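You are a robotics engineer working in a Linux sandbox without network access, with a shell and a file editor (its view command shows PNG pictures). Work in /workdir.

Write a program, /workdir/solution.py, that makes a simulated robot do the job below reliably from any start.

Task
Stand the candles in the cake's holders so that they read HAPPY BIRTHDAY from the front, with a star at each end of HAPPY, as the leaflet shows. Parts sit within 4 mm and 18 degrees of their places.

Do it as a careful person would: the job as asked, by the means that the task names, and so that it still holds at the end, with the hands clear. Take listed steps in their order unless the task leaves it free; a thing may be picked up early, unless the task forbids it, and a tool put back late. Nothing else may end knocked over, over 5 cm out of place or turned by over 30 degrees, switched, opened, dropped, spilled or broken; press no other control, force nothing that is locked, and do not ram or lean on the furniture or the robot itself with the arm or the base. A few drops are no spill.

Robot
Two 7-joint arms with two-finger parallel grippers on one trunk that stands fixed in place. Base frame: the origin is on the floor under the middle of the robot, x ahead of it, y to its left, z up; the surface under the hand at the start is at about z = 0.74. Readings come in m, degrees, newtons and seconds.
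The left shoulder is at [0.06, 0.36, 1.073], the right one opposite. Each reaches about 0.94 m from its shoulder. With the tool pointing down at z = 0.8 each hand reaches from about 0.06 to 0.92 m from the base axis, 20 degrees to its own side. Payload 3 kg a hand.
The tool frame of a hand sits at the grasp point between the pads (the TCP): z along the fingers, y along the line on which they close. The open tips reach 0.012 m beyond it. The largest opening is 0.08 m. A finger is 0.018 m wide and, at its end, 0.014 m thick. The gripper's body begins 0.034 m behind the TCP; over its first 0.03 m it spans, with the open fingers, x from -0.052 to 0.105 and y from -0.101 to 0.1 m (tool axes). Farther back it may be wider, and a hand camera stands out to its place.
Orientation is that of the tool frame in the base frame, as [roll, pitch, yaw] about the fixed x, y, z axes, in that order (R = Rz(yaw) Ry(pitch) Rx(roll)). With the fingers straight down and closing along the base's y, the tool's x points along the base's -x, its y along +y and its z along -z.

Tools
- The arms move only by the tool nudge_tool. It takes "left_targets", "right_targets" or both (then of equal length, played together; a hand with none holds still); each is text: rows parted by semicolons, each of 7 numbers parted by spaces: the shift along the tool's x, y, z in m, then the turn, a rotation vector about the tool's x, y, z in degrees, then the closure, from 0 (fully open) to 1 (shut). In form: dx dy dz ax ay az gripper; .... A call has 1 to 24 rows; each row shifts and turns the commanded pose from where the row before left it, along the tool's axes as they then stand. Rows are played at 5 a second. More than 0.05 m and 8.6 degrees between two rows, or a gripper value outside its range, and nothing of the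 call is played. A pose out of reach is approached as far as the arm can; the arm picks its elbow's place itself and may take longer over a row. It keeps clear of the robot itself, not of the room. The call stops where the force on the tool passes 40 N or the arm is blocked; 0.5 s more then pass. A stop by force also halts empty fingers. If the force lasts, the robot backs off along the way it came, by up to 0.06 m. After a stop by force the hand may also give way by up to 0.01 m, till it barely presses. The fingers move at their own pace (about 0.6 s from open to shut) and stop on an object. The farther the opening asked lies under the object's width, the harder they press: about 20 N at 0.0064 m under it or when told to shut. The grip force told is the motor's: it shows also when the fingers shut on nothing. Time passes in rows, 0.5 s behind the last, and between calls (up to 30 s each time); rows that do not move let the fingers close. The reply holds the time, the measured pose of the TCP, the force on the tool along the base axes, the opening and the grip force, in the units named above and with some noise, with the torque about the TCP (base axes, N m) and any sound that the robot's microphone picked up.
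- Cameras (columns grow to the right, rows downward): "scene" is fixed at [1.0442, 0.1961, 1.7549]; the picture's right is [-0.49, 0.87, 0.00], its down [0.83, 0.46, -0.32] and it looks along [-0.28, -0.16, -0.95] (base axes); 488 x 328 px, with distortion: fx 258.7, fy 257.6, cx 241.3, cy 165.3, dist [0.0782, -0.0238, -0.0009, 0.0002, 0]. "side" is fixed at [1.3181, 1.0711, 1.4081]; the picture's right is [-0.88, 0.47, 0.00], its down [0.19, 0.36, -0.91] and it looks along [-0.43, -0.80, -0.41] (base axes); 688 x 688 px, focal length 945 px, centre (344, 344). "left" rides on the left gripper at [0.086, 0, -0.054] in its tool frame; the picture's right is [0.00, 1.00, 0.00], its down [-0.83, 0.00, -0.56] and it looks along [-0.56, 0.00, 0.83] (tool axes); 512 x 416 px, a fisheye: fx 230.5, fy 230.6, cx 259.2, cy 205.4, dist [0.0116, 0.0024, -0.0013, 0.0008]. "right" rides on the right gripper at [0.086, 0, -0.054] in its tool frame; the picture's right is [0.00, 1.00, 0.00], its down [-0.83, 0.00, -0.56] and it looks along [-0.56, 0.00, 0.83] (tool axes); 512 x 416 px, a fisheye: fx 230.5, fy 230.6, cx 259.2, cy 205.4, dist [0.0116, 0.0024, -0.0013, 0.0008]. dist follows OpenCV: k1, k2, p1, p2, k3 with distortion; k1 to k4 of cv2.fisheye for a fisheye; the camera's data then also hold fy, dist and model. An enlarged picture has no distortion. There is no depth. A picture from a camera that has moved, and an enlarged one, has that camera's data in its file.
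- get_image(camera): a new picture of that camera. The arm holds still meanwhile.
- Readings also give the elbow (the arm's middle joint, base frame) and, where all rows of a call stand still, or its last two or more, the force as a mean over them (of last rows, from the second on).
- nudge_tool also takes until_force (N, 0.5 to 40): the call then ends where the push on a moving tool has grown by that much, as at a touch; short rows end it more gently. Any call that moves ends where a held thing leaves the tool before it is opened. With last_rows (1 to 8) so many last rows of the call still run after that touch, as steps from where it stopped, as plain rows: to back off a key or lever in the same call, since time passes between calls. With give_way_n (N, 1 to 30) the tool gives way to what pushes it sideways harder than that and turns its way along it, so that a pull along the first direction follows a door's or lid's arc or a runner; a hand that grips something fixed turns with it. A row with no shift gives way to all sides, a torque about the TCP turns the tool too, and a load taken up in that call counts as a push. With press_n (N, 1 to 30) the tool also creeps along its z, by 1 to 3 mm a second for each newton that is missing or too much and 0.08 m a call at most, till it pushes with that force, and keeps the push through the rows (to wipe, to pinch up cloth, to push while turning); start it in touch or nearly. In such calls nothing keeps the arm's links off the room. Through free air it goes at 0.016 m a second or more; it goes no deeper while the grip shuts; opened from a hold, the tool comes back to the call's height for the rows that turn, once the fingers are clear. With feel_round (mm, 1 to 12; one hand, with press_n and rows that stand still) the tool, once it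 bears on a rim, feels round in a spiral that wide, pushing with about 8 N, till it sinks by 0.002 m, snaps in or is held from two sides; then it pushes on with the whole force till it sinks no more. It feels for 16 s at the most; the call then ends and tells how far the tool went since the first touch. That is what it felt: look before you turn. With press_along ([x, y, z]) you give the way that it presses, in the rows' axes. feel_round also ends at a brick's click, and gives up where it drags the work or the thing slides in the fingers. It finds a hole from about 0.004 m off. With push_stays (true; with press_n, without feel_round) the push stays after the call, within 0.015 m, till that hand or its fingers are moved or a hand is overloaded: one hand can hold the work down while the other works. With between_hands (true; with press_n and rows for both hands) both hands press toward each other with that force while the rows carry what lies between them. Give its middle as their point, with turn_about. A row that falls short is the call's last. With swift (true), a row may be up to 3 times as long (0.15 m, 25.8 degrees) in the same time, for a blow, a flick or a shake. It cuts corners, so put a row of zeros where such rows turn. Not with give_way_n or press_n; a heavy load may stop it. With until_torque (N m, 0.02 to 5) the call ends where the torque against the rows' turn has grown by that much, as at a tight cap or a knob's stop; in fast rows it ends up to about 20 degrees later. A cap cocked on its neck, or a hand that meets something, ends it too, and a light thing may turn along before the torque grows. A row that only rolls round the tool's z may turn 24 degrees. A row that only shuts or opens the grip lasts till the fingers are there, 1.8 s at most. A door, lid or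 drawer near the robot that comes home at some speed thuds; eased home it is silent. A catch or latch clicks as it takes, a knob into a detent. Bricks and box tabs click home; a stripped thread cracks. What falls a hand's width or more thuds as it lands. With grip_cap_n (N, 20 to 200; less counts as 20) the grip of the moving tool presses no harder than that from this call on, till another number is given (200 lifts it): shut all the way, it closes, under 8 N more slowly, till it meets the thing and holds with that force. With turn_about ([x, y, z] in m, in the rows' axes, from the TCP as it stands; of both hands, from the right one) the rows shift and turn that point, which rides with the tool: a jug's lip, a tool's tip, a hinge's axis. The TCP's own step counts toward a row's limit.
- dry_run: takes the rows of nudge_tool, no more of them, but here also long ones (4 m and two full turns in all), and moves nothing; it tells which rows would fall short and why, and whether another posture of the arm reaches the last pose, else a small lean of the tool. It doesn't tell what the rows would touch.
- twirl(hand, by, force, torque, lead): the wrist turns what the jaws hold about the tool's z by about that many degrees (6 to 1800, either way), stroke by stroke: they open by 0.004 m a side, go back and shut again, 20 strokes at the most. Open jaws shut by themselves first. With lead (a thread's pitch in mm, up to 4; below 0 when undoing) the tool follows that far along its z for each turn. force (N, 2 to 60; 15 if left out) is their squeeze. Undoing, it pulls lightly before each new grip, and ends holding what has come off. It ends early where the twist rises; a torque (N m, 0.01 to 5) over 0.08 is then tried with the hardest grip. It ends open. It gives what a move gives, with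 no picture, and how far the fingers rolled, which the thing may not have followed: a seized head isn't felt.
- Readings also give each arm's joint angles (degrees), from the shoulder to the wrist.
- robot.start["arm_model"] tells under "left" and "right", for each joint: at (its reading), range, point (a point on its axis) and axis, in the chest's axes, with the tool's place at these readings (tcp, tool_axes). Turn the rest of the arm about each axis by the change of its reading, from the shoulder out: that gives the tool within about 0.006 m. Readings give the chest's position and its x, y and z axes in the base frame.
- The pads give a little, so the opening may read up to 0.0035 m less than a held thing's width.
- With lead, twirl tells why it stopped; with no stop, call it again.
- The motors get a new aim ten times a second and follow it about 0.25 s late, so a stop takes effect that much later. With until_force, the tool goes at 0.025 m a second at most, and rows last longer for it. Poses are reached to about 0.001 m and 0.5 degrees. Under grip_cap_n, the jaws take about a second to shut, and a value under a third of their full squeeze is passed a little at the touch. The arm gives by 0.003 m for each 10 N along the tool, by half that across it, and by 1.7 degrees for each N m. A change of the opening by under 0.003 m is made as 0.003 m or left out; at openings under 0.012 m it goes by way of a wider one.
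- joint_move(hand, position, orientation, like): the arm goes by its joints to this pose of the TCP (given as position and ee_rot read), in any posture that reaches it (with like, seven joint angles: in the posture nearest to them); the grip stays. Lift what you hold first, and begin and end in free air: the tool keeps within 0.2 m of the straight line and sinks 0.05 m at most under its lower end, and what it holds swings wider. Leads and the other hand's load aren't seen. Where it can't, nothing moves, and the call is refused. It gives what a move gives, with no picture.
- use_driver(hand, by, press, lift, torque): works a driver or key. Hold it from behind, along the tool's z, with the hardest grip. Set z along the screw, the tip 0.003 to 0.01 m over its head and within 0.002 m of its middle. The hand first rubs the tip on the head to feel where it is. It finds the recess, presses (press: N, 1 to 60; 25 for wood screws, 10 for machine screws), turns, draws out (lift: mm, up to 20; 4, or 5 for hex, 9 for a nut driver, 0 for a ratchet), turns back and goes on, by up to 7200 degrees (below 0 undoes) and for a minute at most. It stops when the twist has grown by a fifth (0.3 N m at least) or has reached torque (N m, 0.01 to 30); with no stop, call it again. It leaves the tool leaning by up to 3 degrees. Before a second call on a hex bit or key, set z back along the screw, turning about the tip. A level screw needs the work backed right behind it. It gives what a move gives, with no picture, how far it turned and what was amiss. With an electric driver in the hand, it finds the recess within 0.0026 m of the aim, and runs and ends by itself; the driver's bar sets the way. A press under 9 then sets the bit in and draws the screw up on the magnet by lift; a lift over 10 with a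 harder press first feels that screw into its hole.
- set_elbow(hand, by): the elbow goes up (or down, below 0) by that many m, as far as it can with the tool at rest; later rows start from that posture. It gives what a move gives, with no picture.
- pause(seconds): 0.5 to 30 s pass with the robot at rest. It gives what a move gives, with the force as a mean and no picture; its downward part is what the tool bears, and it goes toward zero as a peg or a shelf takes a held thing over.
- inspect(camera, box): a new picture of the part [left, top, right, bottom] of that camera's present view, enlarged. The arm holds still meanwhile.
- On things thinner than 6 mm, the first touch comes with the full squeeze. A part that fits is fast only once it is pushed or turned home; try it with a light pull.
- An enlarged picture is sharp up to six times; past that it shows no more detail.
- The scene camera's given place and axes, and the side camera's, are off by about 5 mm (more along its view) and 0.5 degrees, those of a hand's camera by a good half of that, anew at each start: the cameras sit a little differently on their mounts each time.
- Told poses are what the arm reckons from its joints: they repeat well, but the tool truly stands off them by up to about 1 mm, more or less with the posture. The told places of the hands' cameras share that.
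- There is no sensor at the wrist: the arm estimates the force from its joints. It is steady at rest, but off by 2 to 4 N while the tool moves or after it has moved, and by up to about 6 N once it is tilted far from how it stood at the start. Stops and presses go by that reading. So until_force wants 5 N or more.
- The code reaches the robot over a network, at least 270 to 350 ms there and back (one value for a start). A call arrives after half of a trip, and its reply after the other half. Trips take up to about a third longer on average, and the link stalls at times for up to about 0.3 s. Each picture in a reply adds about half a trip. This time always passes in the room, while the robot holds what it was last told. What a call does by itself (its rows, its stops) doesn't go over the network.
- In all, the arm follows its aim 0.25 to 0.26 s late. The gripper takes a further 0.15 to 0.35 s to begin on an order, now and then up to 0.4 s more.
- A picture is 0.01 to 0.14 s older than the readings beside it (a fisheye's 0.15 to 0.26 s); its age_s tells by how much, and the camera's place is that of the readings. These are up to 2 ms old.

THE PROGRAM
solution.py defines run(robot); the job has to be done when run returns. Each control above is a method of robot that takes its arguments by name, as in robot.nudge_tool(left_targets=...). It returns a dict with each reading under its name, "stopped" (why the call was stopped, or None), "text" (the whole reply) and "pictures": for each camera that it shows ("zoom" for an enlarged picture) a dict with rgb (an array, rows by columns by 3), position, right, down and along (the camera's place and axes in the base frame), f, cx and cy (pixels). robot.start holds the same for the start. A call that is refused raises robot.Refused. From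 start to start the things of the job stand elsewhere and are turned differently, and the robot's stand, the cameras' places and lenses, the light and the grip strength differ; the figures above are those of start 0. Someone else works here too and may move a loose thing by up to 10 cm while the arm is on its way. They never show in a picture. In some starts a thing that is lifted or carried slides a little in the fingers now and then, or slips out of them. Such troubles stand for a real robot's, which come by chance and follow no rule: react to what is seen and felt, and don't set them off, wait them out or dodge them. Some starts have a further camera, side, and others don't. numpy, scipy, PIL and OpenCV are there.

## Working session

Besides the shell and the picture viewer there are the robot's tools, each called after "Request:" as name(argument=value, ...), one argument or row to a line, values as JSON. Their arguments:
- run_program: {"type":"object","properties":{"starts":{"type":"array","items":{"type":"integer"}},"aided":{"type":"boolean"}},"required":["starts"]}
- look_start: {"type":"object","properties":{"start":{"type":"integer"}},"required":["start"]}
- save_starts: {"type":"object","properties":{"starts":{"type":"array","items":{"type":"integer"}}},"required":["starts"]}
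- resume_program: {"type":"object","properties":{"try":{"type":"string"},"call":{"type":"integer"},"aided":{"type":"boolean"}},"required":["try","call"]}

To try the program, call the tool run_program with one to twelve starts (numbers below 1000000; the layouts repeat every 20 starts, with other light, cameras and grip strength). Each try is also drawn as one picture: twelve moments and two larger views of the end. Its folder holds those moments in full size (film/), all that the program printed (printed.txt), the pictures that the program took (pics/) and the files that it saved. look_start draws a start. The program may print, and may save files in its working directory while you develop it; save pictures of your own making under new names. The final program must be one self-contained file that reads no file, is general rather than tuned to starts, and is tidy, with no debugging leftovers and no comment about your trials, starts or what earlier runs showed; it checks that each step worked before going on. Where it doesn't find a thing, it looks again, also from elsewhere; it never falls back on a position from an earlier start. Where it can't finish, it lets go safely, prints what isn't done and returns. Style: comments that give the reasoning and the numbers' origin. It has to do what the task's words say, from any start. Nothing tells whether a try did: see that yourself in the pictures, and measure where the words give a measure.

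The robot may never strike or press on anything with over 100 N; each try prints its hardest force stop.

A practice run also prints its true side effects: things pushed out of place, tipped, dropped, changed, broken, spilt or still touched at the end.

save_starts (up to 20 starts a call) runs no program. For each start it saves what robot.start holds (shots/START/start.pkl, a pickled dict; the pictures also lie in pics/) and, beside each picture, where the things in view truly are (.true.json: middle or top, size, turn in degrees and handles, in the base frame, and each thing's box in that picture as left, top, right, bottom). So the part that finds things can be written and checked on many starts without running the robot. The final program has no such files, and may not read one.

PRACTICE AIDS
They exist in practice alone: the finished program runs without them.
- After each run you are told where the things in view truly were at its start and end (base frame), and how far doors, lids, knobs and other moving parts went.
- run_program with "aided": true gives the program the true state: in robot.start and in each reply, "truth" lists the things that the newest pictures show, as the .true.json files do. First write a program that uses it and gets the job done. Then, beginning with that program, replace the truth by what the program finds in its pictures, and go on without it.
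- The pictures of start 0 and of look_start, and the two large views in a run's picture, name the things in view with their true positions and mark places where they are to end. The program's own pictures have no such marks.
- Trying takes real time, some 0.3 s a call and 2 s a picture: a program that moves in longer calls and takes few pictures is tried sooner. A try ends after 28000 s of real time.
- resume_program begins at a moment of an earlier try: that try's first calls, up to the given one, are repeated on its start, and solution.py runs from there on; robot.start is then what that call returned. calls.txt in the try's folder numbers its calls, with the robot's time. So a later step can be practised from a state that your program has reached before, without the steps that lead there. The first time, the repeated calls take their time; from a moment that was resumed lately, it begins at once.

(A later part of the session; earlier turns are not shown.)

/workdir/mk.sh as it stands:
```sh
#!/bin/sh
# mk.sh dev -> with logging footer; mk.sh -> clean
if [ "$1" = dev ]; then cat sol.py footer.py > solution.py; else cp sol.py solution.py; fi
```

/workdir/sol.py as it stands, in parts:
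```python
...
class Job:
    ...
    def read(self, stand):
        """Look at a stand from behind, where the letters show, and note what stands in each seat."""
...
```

```bash
cd /workdir; sed -n 330,660p sol.py
```

```text
        """The shape's edge points in sight (in its frame), their normals in the picture, their weights."""
        edges = shape.edges(place(inv(T), self.eye))
        edges = edges[self.shows(place(T, edges[:, :3]))]
        points, uv = edges[:, :3], self.project(place(T, edges[:, :3]))
        run = self.project(place(T, points + EDGE_STEP * edges[:, 3:])) - uv
        normals, length = unit(run)[:, ::-1] * (1, -1), norm(run, axis=1)
        # Edges count by their length in the picture, and once where several fall together. The few edges
        # that run one way count about as much as the many that run another: each kind fixes one direction.
        parallel, longest = (normals @ normals.T) ** 8, length.max(initial=1)
        together = np.exp(-cdist(uv, uv, "sqeuclidean") / longest**2) * parallel
        weights = length / np.maximum(together @ length, longest)
        weights /= parallel @ weights + 0.15 * weights.sum()
        return points, normals, weights / weights.sum()

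    def agreement(self, points, normals, weights, blur=0.7):
        """How well the picture's edges follow the given ones, from -1 to 1."""
        found = sample(cv2.GaussianBlur(self.direction, (0, 0), blur), self.project(points))
        nx, ny = normals.T
        return (found[..., 0] * (nx * nx - ny * ny) + found[..., 1] * 2 * nx * ny) @ weights / weights.sum()

    def score(self, shape, T):
        points, normals, weights = self.edges(shape, T)
        return self.agreement(place(T, points), normals, weights) if len(points) > 10 else 0.0

    def search(self, shape, starts, reach):
        """The best of the poses `starts`, each shifted on a grid by up to `reach` along its own axes."""
        best_score, best = -1, starts[0]
        for T in starts:
            points, normals, weights = self.edges(shape, T)
            if len(points) <= 10:
                continue
            few = slice(None, None, len(points) // 500 + 1)
            step = max(2 * self.pixel_size(T), max(reach) / 20)
            grid = step * np.array(list(product(*(np.arange(-(r // step), r // step + 1) for r in reach))))
            scores = self.agreement(place(T, points[few] + grid[:, None]), normals[few], weights[few],
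                                    0.5 * step / self.pixel_size(T))
            if scores.max() > best_score:
                best_score, best = scores.max(), T @ pose(grid[scores.argmax()])
        return best

    def gaps(self, uv, normals, reach):
        """How far along each normal the picture's edge lies (pixels), and how clear and near it is."""
        offsets = np.arange(-reach - 0.5, reach + 0.6, 0.5)
        nx, ny = normals.T
        tensors = sample(self.tensor, uv[:, None] + offsets[:, None] * normals[:, None])
        strength = np.einsum("nkc,nc->nk", tensors, np.c_[nx * nx, nx * ny, ny * ny])
        before, here, after = strength[:, :-2], strength[:, 1:-1], strength[:, 2:]
        peaks = (here > before) & (here >= after)
        quality = peaks * here / (here + self.grain) * np.exp(-((offsets[1:-1] / reach) ** 2))
        summit = offsets[1:-1] + peaks * 0.25 * (before - after) / np.minimum(before + after - 2 * here, -1e-12)
        best = np.arange(len(uv)), quality.argmax(1)
        return summit[best], quality[best]

    def refine(self, shape, T, spread):
        """Pull the shape's edges onto the picture's. `spread` (shift and turn in the shape's axes) tells
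        how far the pose may lie from the given one, and so settles what the picture leaves open."""
        expected, free = T, np.flatnonzero(spread)
        ways = np.diag(spread)[free]
        for reach in (5, 4, 3, 3, 2, 2):
            points, normals, weights = self.edges(shape, T)
            if len(points) <= 10:
                break
            uv = self.project(place(T, points))
            gaps, quality = self.gaps(uv, normals, reach)
            slopes = np.array([((self.project(place(T @ pose(d[:3], d[3:]), points)) - uv) * normals).sum(1)
                               for d in ways / 100]) * 100
            off, step = difference(expected, T)[free] / np.take(spread, free), np.zeros(len(free))
            for _ in range(4):  # least squares, in which edges that don't fit count less and less
                trust = EDGE_TRUST * weights * quality / (1 + (3 * (gaps - step @ slopes) / reach) ** 2)
                step = np.linalg.solve((slopes * trust) @ slopes.T + np.eye(len(free)), slopes * trust @ gaps - off)
            T = T @ pose(*np.split(step @ ways, 2))
        return T

    def locate(self, shape, T, reach, turn=0):
        """Score and pose of a thing that stands at T's height, within `reach` and `turn` of T."""
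        starts = [T @ yawed(angle) for angle in np.linspace(-turn, turn, 13)] if turn else [T]
        T = self.refine(shape, self.search(shape, starts, (reach, reach, 0)), (5 * MM, 5 * MM, 0, 0, 0, 2))
        if reach > 0.02:  # so wide a search is coarse, and may have settled on the edge next to the right one
            return self.locate(shape, T, 0.02)
        return self.score(shape, T), T

    def identify(self, seat):
        """The kind and pose of the candle that stands at this place, if one does."""
        best_score, best = FAINT_MATCH, None
        for (kind, shape), turn in product(CANDLES.items(), (0, 180)):
            T = seat @ yawed(turn)
            colour = np.median(sample(self.picture["rgb"], self.project(place(T, shape.wax))), axis=0)
            hue = cv2.cvtColor(np.float32([[colour]]), cv2.COLOR_RGB2HSV)[0, 0, 0]
            off = abs((hue - shape.hue + 180) % 360 - 180)
            # A colour cast shifts a hue by up to 25 degrees, so the hue only tips the scales, as between
            # P and R. Letters that look the same from behind aren't tried from both sides.
            if off < 45 and (turn == 0 or kind in "BDPR"):
                score, T = self.locate(shape, T, 4 * MM)
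                if score - off / 500 > best_score:
                    best_score, best = score - off / 500, (kind, T)
        return best

    def find_candle(self, kind, T, reach, turn):
        """The pose of this candle near T, if it is there."""
        score, T = self.locate(CANDLES[kind], T, reach, turn)
        return T if score > MATCH else None

    def spot(self, kind):
        """Where on the whole table a stand of this kind may be: (contrast, pose), the best first.
        Where the fingers or the candles hide an end of it, that may be off by 80 mm."""
        cell = 0.004
        x, y = np.meshgrid(np.arange(0.3, 1.05, cell), np.arange(-0.65, 0.65, cell), indexing="ij")
        points = np.stack([x, y, np.full_like(x, kind.height + kind.border_z)], -1).reshape(-1, 3)
        top = sample(np.float32(self.log @ kind.tint), self.project(points))
        top = np.where(self.shows(points), top, np.median(top)).reshape(x.shape)
        turns, contrast = np.arange(-60, 61, 4), []
        for turn in turns:
            sides = []
            for ends in zip(CORNERS, CORNERS[1:]):
                bands = np.zeros((2, 91, 91), np.float32)
                for band, margin in zip(bands, (kind.tinted, kind.plain)):
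                    stretch = (ends * (kind.border + margin)) @ yawed(turn)[:2, :2].T
                    cv2.polylines(band, [np.int32(np.round(stretch[:, ::-1] / cell + 45))], False, 1)
                sides.append(cv2.filter2D(top, -1, bands[0] / bands[0].sum() - bands[1] / bands[1].sum()))
            contrast.append(np.min(sides, axis=0))  # all four sides have to be there
        best, turn = np.max(contrast, axis=0), turns[np.argmax(contrast, axis=0)]
        peaks = np.argwhere((best == cv2.dilate(best, np.ones((41, 41)))) & (best > 0.01))
        # Nearer than 0.4, a stand would overhang the table; farther than 0.95, it is of no use to either hand.
        found = [(best[i, j], pose((x[i, j], y[i, j], kind.height), (0, 0, turn[i, j]))) for i, j in peaks
                 if x[i, j] > 0.4 and np.hypot(x[i, j], abs(y[i, j]) - 0.2) < 0.95]
        return sorted(found, key=lambda item: -item[0])


# ---------------------------------------------------------------- the hands

OPEN, AJAR, SHUT = 0.0, 0.7, 1.0  # ajar is 24 mm: 8 mm of room on each side, yet clear of the other row
GRIP_HEIGHT = 23 * MM  # the pads then cover the letter's middle, and the tips stay 11 mm over the rim
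CARRY_Z = Cake.height + WICK_TOP + PIN_LENGTH + GRIP_HEIGHT + 0.02  # a held pin passes 20 mm over the wicks
FIRM = (0.5 * MM, 0.5 * MM, 0.5 * MM, 0.5, 1, 1)  # the spread of a candle's pose in a grip that has held
HIGH_Z = 1.07  # the leaflet stands 1.01 high, between the robot and the cake
# From the arm's model: the wrist lies 0.207 behind the tool and 0.088 toward the shoulder, and at most
# 0.7194 from the shoulder. The last joint ends 119 degrees from where the camera points at the shoulder.
WRIST_BEHIND, WRIST_OFFSET, LONGEST_STRETCH, EASY_STRETCH, LAST_JOINT_END = 0.2071, 0.088, 0.7175, 0.706, 119
# The gripper as boxes in the tool's frame, with 2 to 3 mm to spare: palm, motor and bracket, camera.
PALM = (-0.026, -0.104, -0.14), (0.026, 0.104, -0.034)
HAND_BOXES = PALM, ((-0.055, -0.025, -0.14), (0.06, 0.025, -0.032)), ((0.06, -0.025, -0.14), (0.098, 0.025, -0.037))


class Hand:
    """One arm with its gripper and camera."""

    def __init__(self, robot, name):
        self.robot, self.name, self.side = robot, name, 1 if name == "left" else -1
        self.closure = OPEN
        self.note(robot.start)
        self.shoulder = np.add(robot.start["chest position"], (0.06, 0.36 * self.side, 0))
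        self.lens = robot.start["pictures"][name]
        self.mount = inv(self.pose) @ camera_pose(self.lens)
        self.correction = None  # from the camera's told pose to its true one, once calibrated
        self.kind = self.grip = self.bias = self.last_view = None  # of the candle held, see `take`

    def note(self, readings):
        turn = Rotation.from_euler("xyz", readings[self.name + "_ee_rot"], degrees=True)
        self.pose = pose(readings[self.name + "_position"], turn.as_rotvec(degrees=True))
        self.width = readings[self.name + "_width"]

    def upright(self, position, yaw=90):
        """Fingers down; the camera points away from the robot at yaw 0, to this hand's side at 90."""
        return pose(position, (0, 0, self.side * yaw)) @ pose(turn=(180, 0, 0))

    def yaw(self, T):
        return (self.side * heading(T) + 45) % 360 - 45

    def grasp(self, lean):
        """The tool's pose in a candle's frame: pads on its faces, leaning in their plane for more reach."""
        return self.upright((0, 0, GRIP_HEIGHT)) @ pose(turn=(0, -lean, 0))

    def stretch(self, T):
        """The distance from shoulder to wrist with the tool at T."""
        to_wrist = place(T, (0, 0, -WRIST_BEHIND)) - self.shoulder
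        along = to_wrist @ T[:3, 2]
        return np.hypot(np.sqrt(to_wrist @ to_wrist - along**2) - WRIST_OFFSET, along)

    def reaches(self, T):
        ahead, aside = (T[:3, 3] - self.shoulder)[:2]
        last_joint = self.yaw(T) - 180 + np.degrees(np.arctan2(-self.side * aside, ahead))
        return self.stretch(T) < LONGEST_STRETCH and last_joint < LAST_JOINT_END - 8

    def within_reach(self, T, stretch=LONGEST_STRETCH):
        while self.stretch(T) > stretch:
            T = pose(2 * MM * unit((self.shoulder - T[:3, 3]) * (1, 1, 0))) @ T
        return T

    def play(self, rows, **options):
        """Play rows of shift and turn, and tell why the call was stopped, if it was."""
        for first in range(0, len(rows), 24):
            text = "; ".join(" ".join(f"{v:.5f}" for v in (*row, self.closure)) for row in rows[first:first + 24])
            reply = self.robot.nudge_tool(**{self.name + "_targets": text}, **options)
            self.note(reply)
            if reply["stopped"]:
                return reply["stopped"]
        return None

    def rows(self, waypoints, step):
        rows, now = [], self.pose
        for goal in waypoints:
            shift, turn = np.split(difference(now, goal), 2)
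            n = int(max(norm(shift) / step, norm(turn) / 8)) + 1  # a row may turn 8.6 degrees
            rows += [np.r_[shift / n @ pose(turn=turn * i / n)[:3, :3], turn / n] for i in range(n)]
            now = goal
        return rows + [np.zeros(6)]  # the arm and the pictures lag by a row

    def move(self, *waypoints, step=0.04):
        stopped = self.play(self.rows(waypoints, step))
        if stopped or norm(difference(self.pose, waypoints[-1])[:3]) > 0.015:
            raise Trouble(f"the {self.name} hand didn't get where it was sent ({stopped})")

    def creep(self, T, step):
        """Go to T gently, ending at a touch, and tell whether the hand got there. The force reading
        drifts by up to 4 N in a move, so 8 N is a sure touch; a mere brush is given two more goes."""
        for _ in range(3):
            self.play(self.rows([T], step), until_force=8)
            if norm(difference(self.pose, T)[:3]) < 2.5 * MM:
                return True
        return False

    def travel(self, goal):
        """Up, across and down; the wrist turns the way that its range allows."""
        start = self.pose
        level = max(start[2, 3], goal[2, 3], CARRY_Z)
        first, last = raised(start, level - start[2, 3]), raised(goal, level - goal[2, 3])
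        halfway = self.upright((first[:3, 3] + last[:3, 3]) / 2, (self.yaw(start) + self.yaw(goal)) / 2)
        path = [first, halfway, last] if abs(self.yaw(start) - self.yaw(goal)) > 135 else [first, last]
        self.move(*(self.within_reach(T) for T in [*path, goal]))

    def set_jaws(self, closure):
        if closure != self.closure:
            self.closure = closure
            self.play([np.zeros(6)], grip_cap_n=20)  # the least there is, and plenty for a candle

    def pinches_candle(self):
        return 5.5 * MM < self.width < 9.5 * MM

    def blocks(self):
        """What of the gripper and its load stands in the camera's way."""
        boxes, gap = [PALM], self.width / 2 + MM
        for side in (-1, 1):
            boxes += [((-0.0095, side * gap, -0.006), (0.0095, side * (gap + 0.014), 0.0125)),
                      ((-0.011, side * (gap + 0.004), -0.037), (0.011, side * (gap + 0.034), -0.006))]
        return [(self.pose, *box) for box in boxes]

    def look(self, at=None, size=None, blocks=()):
        """The camera's whole picture, or an enlarged one of `size` across round the point `at`."""
        correction = np.eye(4) if self.correction is None else self.correction
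        if at is None:
            picture = self.robot.get_image(camera=self.name)["pictures"][self.name]
        else:
            camera = self.pose @ self.mount @ correction
            half = min(self.lens["f"] * size / 2 / norm(at - camera[:3, 3]), 200)
            middle = np.clip(project(self.lens, camera, at), half, np.array(self.lens["rgb"].shape[1::-1]) - half)
            box = [int(v) for v in (*(middle - half), *(middle + half))]
            picture = self.robot.inspect(camera=self.name, box=box)["pictures"]["zoom"]
        self.pose = camera_pose(picture) @ inv(self.mount)  # the arm settles by up to 1 mm after a move
        return View(picture, correction, [*self.blocks(), *blocks])

    def look_at_candle(self, T, blocks):
        return self.look(place(T, (0, 0, 0.017)), 0.07, blocks)

    def take(self, kind, grip, blocks):
        """Note a candle just grasped (`grip` is its pose in the tool's frame), and how it looks. The camera
        is still off by a mm or two: across the pads that is taken into the grip, where it cancels the same
        error at the holder; along them it is kept apart as a bias, so that it doesn't pass for a slide."""
        view = self.look_at_candle(self.pose @ grip, blocks)
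        shape, T = CANDLES[kind], self.pose @ grip
        seen = view.refine(shape, view.search(shape, [T], (1.5 * MM, 3 * MM, 3 * MM)), FIRM)
        self.bias = pose(difference(T, seen)[:3] * (0, 1, 1))
        self.kind, self.grip, self.last_view = kind, inv(self.pose) @ seen @ inv(self.bias), view

    def check_grip(self, blocks):
        """See whether the candle has slid or swung between the pads. Edge-on, that shows to 2 mm only,
        so a new pose is believed only where the picture has changed toward it since the last look."""
        if not self.pinches_candle():
            raise Trouble("the candle has left the fingers")
        view = self.look_at_candle(self.pose @ self.grip, blocks)
        shape, before = CANDLES[self.kind], self.pose @ self.grip @ self.bias

        def fit(angles, spread):
            starts = [before @ pose((0, 0, -4 * MM)) @ swung((angle, 0, 0), GRIP_HEIGHT) for angle in angles]
            return view.refine(shape, view.search(shape, starts, (0, 7 * MM, 9 * MM)), spread)

        def gain(T):
            points, normals, weights = view.edges(shape, T)
            now, then = place(T, points), place(self.last_view.camera @ inv(view.camera) @ T, points)
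            return view.agreement(now, normals, weights) - self.last_view.agreement(then, normals, weights)

        firm, slid = view.refine(shape, before, FIRM), fit([0], FIRM)
        askew = fit(range(-24, 25, 3), (MM, 3 * MM, 3 * MM, 4, 1, 1))
        moved = askew if view.score(shape, askew) > view.score(shape, slid) + 0.1 else slid
        T = moved if gain(moved) > gain(firm) + 0.2 else firm  # a new background alone makes 0.1, a slide 0.4
        if view.score(shape, T) < CLOSE_MATCH:
            raise Trouble("the candle can't be made out in the fingers")
        self.grip, self.last_view = inv(self.pose) @ T @ inv(self.bias), view


# ---------------------------------------------------------------- the job

Seat = namedtuple("Seat", "stand n")
Leg = namedtuple("Leg", "cost hand source target lean")  # one hand takes a candle from seat to seat

# Where the hands look over the table from: x, and y to their own side.
VANTAGES = (0.62, 0.36), (0.52, 0.22), (0.72, 0.28)
HOVER = 0.04  # over the grasp; the finger tips are then 9 mm over the wick
ABOVE_RIM = PIN_LENGTH + 8 * MM  # of the foot, for the last look before the pin goes in
# The pin has 0.4 mm of play. Let go 4 mm short, it slides home by itself, and nothing presses on the cake.
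RELEASE = 4 * MM
# Tilts and leans give reach. Their cost is about 1 each where they begin to be a risk.
PICK_TILTS, PUT_TILTS, LEANS, RELAY_COST = (0, 1.5, 3), (0, 2.5, 5), (0, -4, -8, 4, 7, 10, 13), 3
ROUNDS, LEGS_PER_HOLDER = 12, 5  # after so many, trying again is taken to be of no use


def tilted(angle):
    """A candle's top tipped toward the robot, within the play of its pin (up to 5 degrees)."""
    return swung((0, -angle, 0), -0.009)


class Job:
    def __init__(self, robot):
        self.hands = [Hand(robot, "left"), Hand(robot, "right")]
        self.cake, self.racks = None, []
        self.sockets = set()  # (side, seat) of the racks where a candle has stood; not every seat has a socket
        self.legs = Counter()  # spent on each holder

    @property
    def stands(self):
        return [self.cake, *self.racks]
```

```bash
cd /workdir; sed -n 660,960p sol.py
```

```text
    def nearer_hand(self, T):
        middle = self.cake.pose[1, 3] if self.cake else 0
        return self.hands[0 if T[1, 3] >= middle else 1]

    def park(self, hand, aside=0.42):
        """Beside the racks, which end 0.33 from the cake's middle. From here the way up is clear of the leaflet."""
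        if self.cake and hand.side * place(inv(self.cake.pose), hand.pose[:3, 3])[1] < aside - 0.01:
            hand.travel(hand.upright(place(self.cake.pose, (-0.04, hand.side * aside, 0.17))))

    def go_high(self, hand, x, y, yaw=90):
        if hand.pose[2, 3] < HIGH_Z - 0.01:
            self.park(hand)
        hand.travel(hand.within_reach(hand.upright((x, y, HIGH_Z), yaw), EASY_STRETCH))

    # ------------------------------------------------------------ looking over the table

    def survey(self):
        """Find the cake, the racks and every candle, from further vantages if some are missing."""
        for x, y in VANTAGES:
            for hand in self.hands:
                self.go_high(hand, x, hand.side * y)
            views = [hand.look() for hand in self.hands]
            for hand in self.hands:
                self.go_high(hand, 0.6, hand.side * 0.5)
            if not self.find_cake(views):
                continue
            for hand in self.hands:
                if hand.correction is None:
                    self.calibrate(hand)
            self.racks = []
            if self.read(self.cake) and self.missing():
                self.find_racks(views)
            if not self.missing():
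                return
        if self.cake is None:
            raise Trouble("the cake wasn't found")

    def missing(self):
        return Counter(TEXT) - Counter(candle.kind for stand in self.stands for candle in stand.holds.values())

    def find_cake(self, views):
        spots = sorted((spot for view in views for spot in view.spot(Cake)), key=lambda spot: -spot[0])
        for _, T in spots[:4]:
            hand, cake = self.nearer_hand(T), Cake(T)
            cake.holds = self.cake.holds if self.cake else {}
            self.go_high(hand, *T[:2, 3])
            score, cake.pose = hand.look(T[:3, 3], 0.42).locate(cake, T, 0.09, 9)
            self.go_high(hand, 0.6, hand.side * 0.5)
            if score > MATCH:
                self.cake = cake
                return True
        return False

    def calibrate(self, hand):
        """The camera sits some mm and 0.3 degrees off its told pose. Seen with the wrist turned four
        ways, the holders come out at one and the same place only under the right correction."""
        cake, sightings = self.cake, []
        self.park(hand)
        over = place(cake.pose, (0, hand.side * 0.02, 0.115))
        for yaw, aside, down in ((180, 0, 0), (90, 0, 0), (45, 0, 0), (90, 0.05, 0.015)):
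            hand.travel(hand.within_reach(hand.upright(over + (0, hand.side * aside, -down), yaw), 0.69))
            view = hand.look()
            T = view.search(cake, [cake.pose], (0.015, 0.015, 0.009))
            T = view.refine(cake, T, (5 * MM, 5 * MM, 5 * MM, 1, 1, 2))
            seats = cake.seats[view.shows(place(T, cake.seats))]
            if view.score(cake, T) < MATCH:
                raise Trouble("the cake isn't where it was seen")
            sightings.append((view, seats, view.project(place(T, seats))))
        self.park(hand)

        def unpack(x):
            return pose(x[:3] * 4 * MM, x[3:6] * 0.35), cake.pose @ pose((*x[6:8] * 0.01, 0), (0, 0, x[8]))

        def misfit(x):
            correction, T = unpack(x)
            pixels = [project(v.picture, v.camera @ correction, place(T, seats)) - uv for v, seats, uv in sightings]
            return np.r_[np.vstack(pixels).ravel() / 0.3, x]  # in units of their usual errors

        fit = least_squares(misfit, np.zeros(9), loss="soft_l1")
        if np.median(abs(fit.fun)) > 2:
            raise Trouble("the views of the cake don't agree")
        hand.correction, cake.pose = unpack(fit.x)

    def find_racks(self, views):
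        spots = [view.locate(Rack(T), T, 0.06, 9) for view in views for _, T in view.spot(Rack)[:6]]
        for score, T in sorted(spots, key=lambda spot: -spot[0])[:6]:
            if score < FAINT_MATCH or len(self.racks) == 2:
                break
            if all(norm(difference(stand.pose, T)[:2]) > 0.13 for stand in self.stands):  # a rack's width
                rack = Rack(T)
                if self.read(rack):
                    self.racks.append(rack)
                    self.sockets |= {(self.nearer_hand(T).side, n) for n in rack.holds}

    def read(self, stand):
        """Look at a stand from behind, where the letters show, and note what stands in each seat."""
        hand = self.nearer_hand(stand.pose)
        self.go_high(hand, *place(stand.pose, (-0.21, 0, 0))[:2], 180)
        view = hand.look(stand.pose[:3, 3], 0.29)
        self.go_high(hand, 0.6, hand.side * 0.5)
        score, stand.pose = view.locate(stand, stand.pose, 0.06, 6)
        if score < MATCH:
            return False
        stand.holds = {}
        for n in range(len(stand.seats)):
            if found := view.identify(stand.seat(n)):
                stand.note(n, *found)
        return True

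    # ------------------------------------------------------------ planning

    def stance(self, hand, grasp, candle, tilts, seat):
        """The cheapest (cost, tilt) with which the hand reaches this candle's pose and touches nothing.
        `seat` is where the candle stands now, if it isn't in the hand."""
        options = []
        summits = np.vstack([stand.summits(seat.n if seat and stand is seat.stand else None) for stand in self.stands])
        for tilt in tilts:
            T = candle @ tilted(tilt) @ grasp
            local = place(inv(T), summits)
            if hand.reaches(T) and not any(((local > low) & (local < high)).all(1).any() for low, high in HAND_BOXES):
                # Fully stretched, the arm follows less well and its elbow sinks toward the leaflet.
                stretch = hand.stretch(T)
                options.append(((tilt / 3) ** 2 + stretch + (max(stretch - EASY_STRETCH, 0) / 0.004) ** 2, tilt))
        return min(options, default=(np.inf, 0))

    def put_stance(self, hand, grasp, target, source=None):
        return self.stance(hand, grasp, raised(target.stand.seat(target.n), RELEASE), PUT_TILTS, source)

    def best_leg(self, hand, source, turn, target):
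        legs = []
        for lean in LEANS:
            grasp, candle = hand.grasp(lean), source.stand.seat(source.n, turn)
            cost = (lean / 10) ** 2 + self.stance(hand, grasp, candle, PICK_TILTS, source)[0]
            legs.append(Leg(cost + self.put_stance(hand, grasp, target, source)[0], hand, source, target, lean))
        return min(legs, key=lambda leg: leg.cost)

    def spare_seats(self, stand):
        side = self.nearer_hand(stand.pose).side
        return [Seat(stand, n) for n in range(len(stand.seats))
                if n not in stand.holds and (stand is self.cake or (side, n) in self.sockets)]

    def route(self, source, target):
        """The first leg of the best way: direct, or by a spare seat from which the other hand goes on."""
        turn = source.stand.holds[source.n].turn
        leg = min((self.best_leg(hand, source, turn, target) for hand in self.hands), key=lambda leg: leg.cost)
        relays = [seat for stand in self.stands for seat in self.spare_seats(stand)]
        for relay, (one, other) in product(relays, (self.hands, self.hands[::-1])):
            if leg.cost > RELAY_COST:
                first = self.best_leg(one, source, turn, relay)
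                if RELAY_COST + first.cost < leg.cost:
                    whole = RELAY_COST + first.cost + self.best_leg(other, relay, 0, target).cost
                    leg = min(leg, first._replace(cost=whole), key=lambda leg: leg.cost)
        return leg

    def open_holders(self):
        """Those that lack their candle, with a margin to the 4 mm and 18 degrees allowed."""
        holds = self.cake.holds if self.cake else {}
        return [n for n in ORDER if n not in holds
                or holds[n].kind != TEXT[n] or holds[n].offset > 2.5 * MM or abs(holds[n].turn) > 10]

    def source_for(self, n):
        """The seat of the candle that is to go in holder n, if there is one."""
        if n in self.cake.holds:  # one that sits badly is set in anew; a stranger leaves in its own turn
            return Seat(self.cake, n) if self.cake.holds[n].kind == TEXT[n] else None
        sources = [Seat(stand, m) for stand in self.stands for m, candle in stand.holds.items()
                   if candle.kind == TEXT[n] and not (stand is self.cake and TEXT[m] == TEXT[n])]
        sources.sort(key=lambda seat: seat.stand.seat(seat.n)[1, 3])
        # Of two like candles, the one farther to the right goes to the holder farther to the right.
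        rank = sum(TEXT[m] == TEXT[n] and Cake.seats[m, 1] < Cake.seats[n, 1] for m in self.open_holders())
        return sources[min(rank, len(sources) - 1)] if sources else None

    def next_leg(self):
        for n in self.open_holders():
            source = self.source_for(n)
            if source and self.legs[n] < LEGS_PER_HOLDER:
                leg = self.route(source, Seat(self.cake, n))
                if leg.cost < np.inf:
                    self.legs[n] += 1
                    return leg
        return None

    # ------------------------------------------------------------ handling the candles

    def pick(self, hand, seat, lean):
        stand, n = seat
        kind, grasp = stand.holds[n].kind, hand.grasp(lean)
        tilt = tilted(self.stance(hand, grasp, stand.candle(n), PICK_TILTS, seat)[1])
        hand.set_jaws(AJAR)
        hand.travel(raised(stand.candle(n) @ tilt @ grasp, HOVER))
        candle = hand.look_at_candle(stand.candle(n), stand.blocks(but=n)).find_candle(kind, stand.candle(n), 8 * MM, 6)
        if candle is None:
            raise Trouble(f"the {kind} isn't where it was seen")
        goal = candle @ tilt @ grasp
        hand.move(raised(goal, HOVER - 5 * MM))
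        if not hand.creep(goal, 0.005):
            raise Trouble(f"the fingers met something on their way down to the {kind}")
        hand.set_jaws(SHUT)
        if not hand.pinches_candle():
            raise Trouble(f"the fingers didn't get hold of the {kind}")
        # The pads have drawn the candle to their middle and flat against them; along them it has stayed put.
        off = place(inv(hand.pose), goal[:3, 3])
        hand.take(kind, pose(off * (1, 0, 1)) @ inv(grasp), stand.blocks(but=n))
        if not hand.creep(raised(hand.pose, PIN_LENGTH + 0.013), 0.005):
            hand.set_jaws(AJAR)
            raise Trouble(f"the {kind} doesn't come out")
        del stand.holds[n]

    def check_stand(self, hand, stand, least):
        """Measure the stand's place with the very hand that works on it, which cancels that arm's errors."""
        view = hand.look(blocks=[(hand.pose @ hand.grip, *CANDLE_BOX)])
        score, T = view.locate(stand, stand.pose, 5 * MM)
        if score < least:
            raise Trouble("the cake or the rack isn't where it was seen")
        stand.pose = T

    def put(self, hand, seat):
        stand, n = seat

        def tool_for(height):
            cost, tilt = self.put_stance(hand, inv(hand.grip), seat)
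            if cost == np.inf:
                raise Trouble(f"held as it is, the {hand.kind} can't be brought to its seat")
            return raised(stand.seat(n), height) @ tilted(tilt) @ inv(hand.grip)

        # From between the rows the camera sees the rims on both sides of the fingers.
        lookout = pose(-0.029 * np.sign(stand.seats[n, 0]) * stand.pose[:3, 0]) @ tool_for(0)
        hand.travel(raised(lookout, CARRY_Z - lookout[2, 3]))
        self.check_stand(hand, stand, MATCH)
        hand.check_grip(stand.blocks())
        hand.move(hand.within_reach(tool_for(WICK_TOP + PIN_LENGTH + 0.01)), tool_for(ABOVE_RIM), step=0.015)
        self.check_stand(hand, stand, 0.15)  # from down here, the candles that stand hide most of the rims
        hand.check_grip(stand.blocks())
        # The funnel takes up 3 mm. A pin that lands on the rim is off along the row, where the view is weak.
        for aside in (0, 3.5 * MM, -3.5 * MM):
            shift = pose(aside * stand.pose[:3, 1])
            hand.move(shift @ tool_for(ABOVE_RIM), step=0.01)
            if hand.creep(shift @ tool_for(RELEASE), 2 * MM):
                break
            hand.move(shift @ tool_for(ABOVE_RIM), step=0.01)
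        else:
            raise Trouble(f"the pin of the {hand.kind} doesn't go in")
        kind, hand.kind = hand.kind, None
        hand.set_jaws(AJAR)
        hand.move(hand.within_reach(raised(hand.pose, HOVER)), step=0.01)
        # Seen from the side and above, a candle that is stuck too high seems to be off to the side.
        candle = hand.look_at_candle(stand.seat(n), stand.blocks()).find_candle(kind, stand.seat(n), 6 * MM, 18)
        if candle is None:
            raise Trouble(f"the {kind} doesn't stand where it was put")
        stand.note(n, kind, candle)

    def free(self, hand):
        """Get rid of a candle that is still held: into a spare seat, or failing that onto the table."""
        if not hand.pinches_candle() or hand.closure != SHUT:
            hand.kind = None
        stands = sorted(self.racks, key=lambda rack: -hand.side * rack.pose[1, 3]) + [self.cake]
        for stand in stands:
            seats = self.spare_seats(stand) if hand.kind else None
            if seats:
                try:
                    self.put(hand, min(seats, key=lambda seat: self.put_stance(hand, inv(hand.grip), seat)))
                except Trouble as trouble:
                    print("Trying another seat:", trouble)
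        if hand.kind:
            self.park(hand)
            hand.creep(raised(hand.pose, TABLE_Z + PIN_LENGTH + GRIP_HEIGHT - hand.pose[2, 3]), 0.005)
            hand.kind = None
        hand.set_jaws(AJAR)
        self.park(hand)
        hand.set_jaws(OPEN)

    def work(self):
        """One round: look the table over, then set what candles can be set. Tells whether there were any."""
        for hand in self.hands:
            self.free(hand)
        self.survey()
        busy = False
        while leg := self.next_leg():
            busy = True
            for hand in self.hands:
                if hand is not leg.hand:
                    self.park(hand, 0.55)  # the arms keep 0.15 apart, and either may go to either rack
            self.pick(leg.hand, leg.source, leg.lean)
            self.put(leg.hand, leg.target)
        return busy


def run(robot):
    job = Job(robot)
    for _ in range(ROUNDS):
        try:
            if not job.work():  # so the last round is a mere look at the result, which leaves the hands high
                break
        except (Trouble, robot.Refused) as trouble:
            print("Looking again:", trouble)
    else:
        for hand in job.hands:
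            with suppress(Trouble, robot.Refused):
                job.free(hand)
    undone = [f"{TEXT[n]} in holder {n + 1}" for n in job.open_holders()]
    print("Not done: " + ", ".join(undone) if undone else "The cake reads HAPPY BIRTHDAY.")
```

```bash
cd /workdir; cp sol.py my/sol_v4.py; ./mk.sh dev; python3 -c "import ast;ast.parse(open('solution.py').read())"; ls runs | tail -3; cat summ.py; cat footer.py
```

```text
018_start77786
018_start888888
018_start90417
import sys,re,glob,numpy as np
for f in sorted(sum((glob.glob(f'/workdir/runs/{a}*/log.txt') for a in sys.argv[1:]),[])):
    L=open(f).read().splitlines(); T='\n'.join(L)
    g=lambda p:np.array([float(x) for x in re.findall(p,T)] or [np.nan])
    find=g(r'find . (\d\.\d+)'); st=g(r'stand (\d\.\d+)'); firm=g(r'firm (\d\.\d+)'); ask=g(r'askew (-?\d\.\d+)')
    print(f.split('/')[-2],'legs',T.count('LEG (') ,'find %.2f stand %.2f firm %.2f askew+%.2f'%(find.min(),st.min(),firm.min(),(ask-firm).max()),'far',g(r'(?:cake True|\]) (\d\.\d\d) [\[{]').min(),L[-1])
    for l in L:
        m=re.search(r'grip.*?\[(.*?)\]',l); v=np.array(m.group(1).split(),float) if m else None
        m=re.search(r'(find|stand) .*?\[(.*?)\]',l); u=np.array(m.group(2).split(),float) if m else None
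        if ('PRINT' in l and 'reads HAPPY' not in l) or 'STOP' in l or 'SOUND' in l or 'False' in l or ('None' in l and 'LEG' not in l) or (v is not None and (abs(v[:3]).max()>2 or abs(v[3:]).max()>3)) or (u is not None and abs(u[:3]).max()>3.2):
            print('    ',l.replace('the force on the tool changed by as much as was asked; the commanded pose now lies on the row\'s line, as far along as the tool got','force')[:200])
        m=re.search(r"LEG \((.*), (-?\d+), (?:np.float64\()?([\d.]+)",l)
        if m and (float(m.group(3))>2 or "'C" not in m.group(1).split(',')[-1]): print('    ',l.replace('np.float64',''))


# ======== DEV FOOTER
import time as _time, traceback as _tb, pickle as _pk
_LOG=open('log.txt','w'); _ST={'truth':[],'clock':0,'pics':0,'calls':0}; _VIEWS=[]
def _log(*a): print('%6.1f c%d'%(_ST['clock'],_ST['calls']),*a,file=_LOG,flush=True)
def _f(d): return '[%s]'%' '.join('%.1f'%x for x in np.r_[d[:3]*1000,d[3:]])
class _Spy:
    def __init__(s,r): s.r=r; s.start=r.start; s.Refused=r.Refused
    def __getattr__(s,name):
        def call(**kw):
            o=getattr(s.r,name)(**kw); _ST['clock']=o.get('clock',_ST['clock']); _ST['calls']+=1
            if o.get('truth'): _ST['truth']=o['truth']
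            if o.get('pictures'): _ST['pics']+=1
            if o.get('stopped'): _log('   STOPPED',o['stopped'],o['left_contact_force'],o['right_contact_force'])
            for k in o:
                if 'sound' in k or 'heard' in k or 'reach' in k or 'micro' in k: _log('   SOUND',k,o[k])
            return o
        return call
def _err(T):
    c=place(T,(0,0,0.012)); C=[t for t in _ST['truth'] if 'candle' in t['name']]
    if not C: return ''
    t=min(C,key=lambda t:norm(np.array(t['centre'])-c)); return 'err %s yaw %.1f tilt %d'%(np.round((c-t['centre'])*1000,1),heading(T)-t['yaw']+90,t['tilt'])
def _wrap(cls,name,after=None,before=None):
    f=getattr(cls,name)
    def g(self,*a,**k):
        b=before(self,*a,**k) if before else None
        o=f(self,*a,**k)
        if after: after(self,o,b,*a,**k)
        return o
    setattr(cls,name,g)
_SC=[]
_wrap(Hand,'note',lambda s,o,b,r:setattr(s,'readings',r))
_wrap(View,'score',lambda s,o,b,*a:_SC.append(o))
_sn=lambda seat:'%s%d'%('C' if isinstance(seat.stand,Cake) else 'L' if seat.stand.pose[1,3]>0 else 'R',seat.n)
_wrap(View,'find_candle',lambda s,o,b,kind,T,*a:_log('  find',kind,'%.2f'%_SC[-1],None if o is None else _f(difference(T,o))+' '+_err(o),'pic',_ST['pics']))
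_wrap(Hand,'check_grip',lambda s,o,b,*a:_log('  grip askew %.2f slid %.2f firm %.2f'%(_SC[-3],_SC[-2],_SC[-1]),_f(difference(b,s.grip)),_err(s.pose@s.grip),'w',s.width),lambda s,*a:s.grip)
_wrap(Hand,'take',lambda s,o,b,k,g,bl:_log('  take %.2f'%_ST['view'].score(CANDLES[k],s.pose@s.grip@s.bias),_f(difference(g,s.grip@s.bias)),_err(s.pose@s.grip)))
_wrap(Job,'check_stand',lambda s,o,b,h,st,l:_log('  stand %.2f'%_SC[-1],_f(difference(b,st.pose))),lambda s,h,st,l:st.pose)
_wrap(Hand,'creep',lambda s,o,b,T,*a:_log('  creep',o,_f(difference(T,s.pose)),'F',s.readings[s.name+'_contact_force'],'str %.4f'%s.stretch(T),'elb',s.readings[s.name+'_elbow']))
_wrap(Job,'next_leg',lambda s,o,b:_log('LEG',o and (o.source.stand.holds[o.source.n].kind,o.hand.name,_sn(o.source),_sn(o.target),o.lean,round(o.cost,1))))
_wrap(Job,'calibrate',lambda s,o,b,h:_log('calib',h.name,_f(difference(np.eye(4),h.correction)),'cake',_f(difference(b,s.cake.pose))),lambda s,h:s.cake.pose)
_wrap(Job,'find_cake',lambda s,o,b,v:_log('cake',o,'%.2f'%_SC[-1] if _SC else '',o and _f(difference(np.eye(4),s.cake.pose))))
_wrap(Job,'read',lambda s,o,b,st:_log('read',type(st).__name__,o,_f(difference(np.eye(4),st.pose)),'%.2f'%_SC[b],{n:'%s %.1f %.0f'%(c.kind,c.offset*1000,c.turn) for n,c in st.holds.items()},'pic',_ST['pics']),lambda s,st:len(_SC))
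def _keep(s,o,b,at=None,size=None,blocks=()):
    _ST['view']=o
    _VIEWS.append(dict(bias=s.bias,pic=o.picture,camera=o.camera,blocks=o.blocks,hand=s.name,pose=s.pose,grip=s.grip,kind=s.kind,at=at,size=size,call=_ST['calls'],truth=_ST['truth'],
        stands=[(type(st).__name__,st.pose,{n:tuple(c) for n,c in st.holds.items()}) for st in _ST['job'].stands if st]))
_wrap(Hand,'look',_keep)
_wrap(Job,'__init__',lambda s,o,b,r:_ST.update(job=s))
_run,_print=run,print
def print(*a,**k):
    _print(*a,**k)
    if not k: _log('PRINT',*a)
def run(robot):
    t=_time.time()
    try: _run(_Spy(robot))
    except Exception: _log(_tb.format_exc()); raise
    finally:
        _log('end',_ST['pics'],'pics, real %.0f s'%(_time.time()-t),'cpu %.0f'%_time.process_time())
        if KEEP: _pk.dump(_VIEWS,open('views.pkl','wb'))
KEEP=True
```

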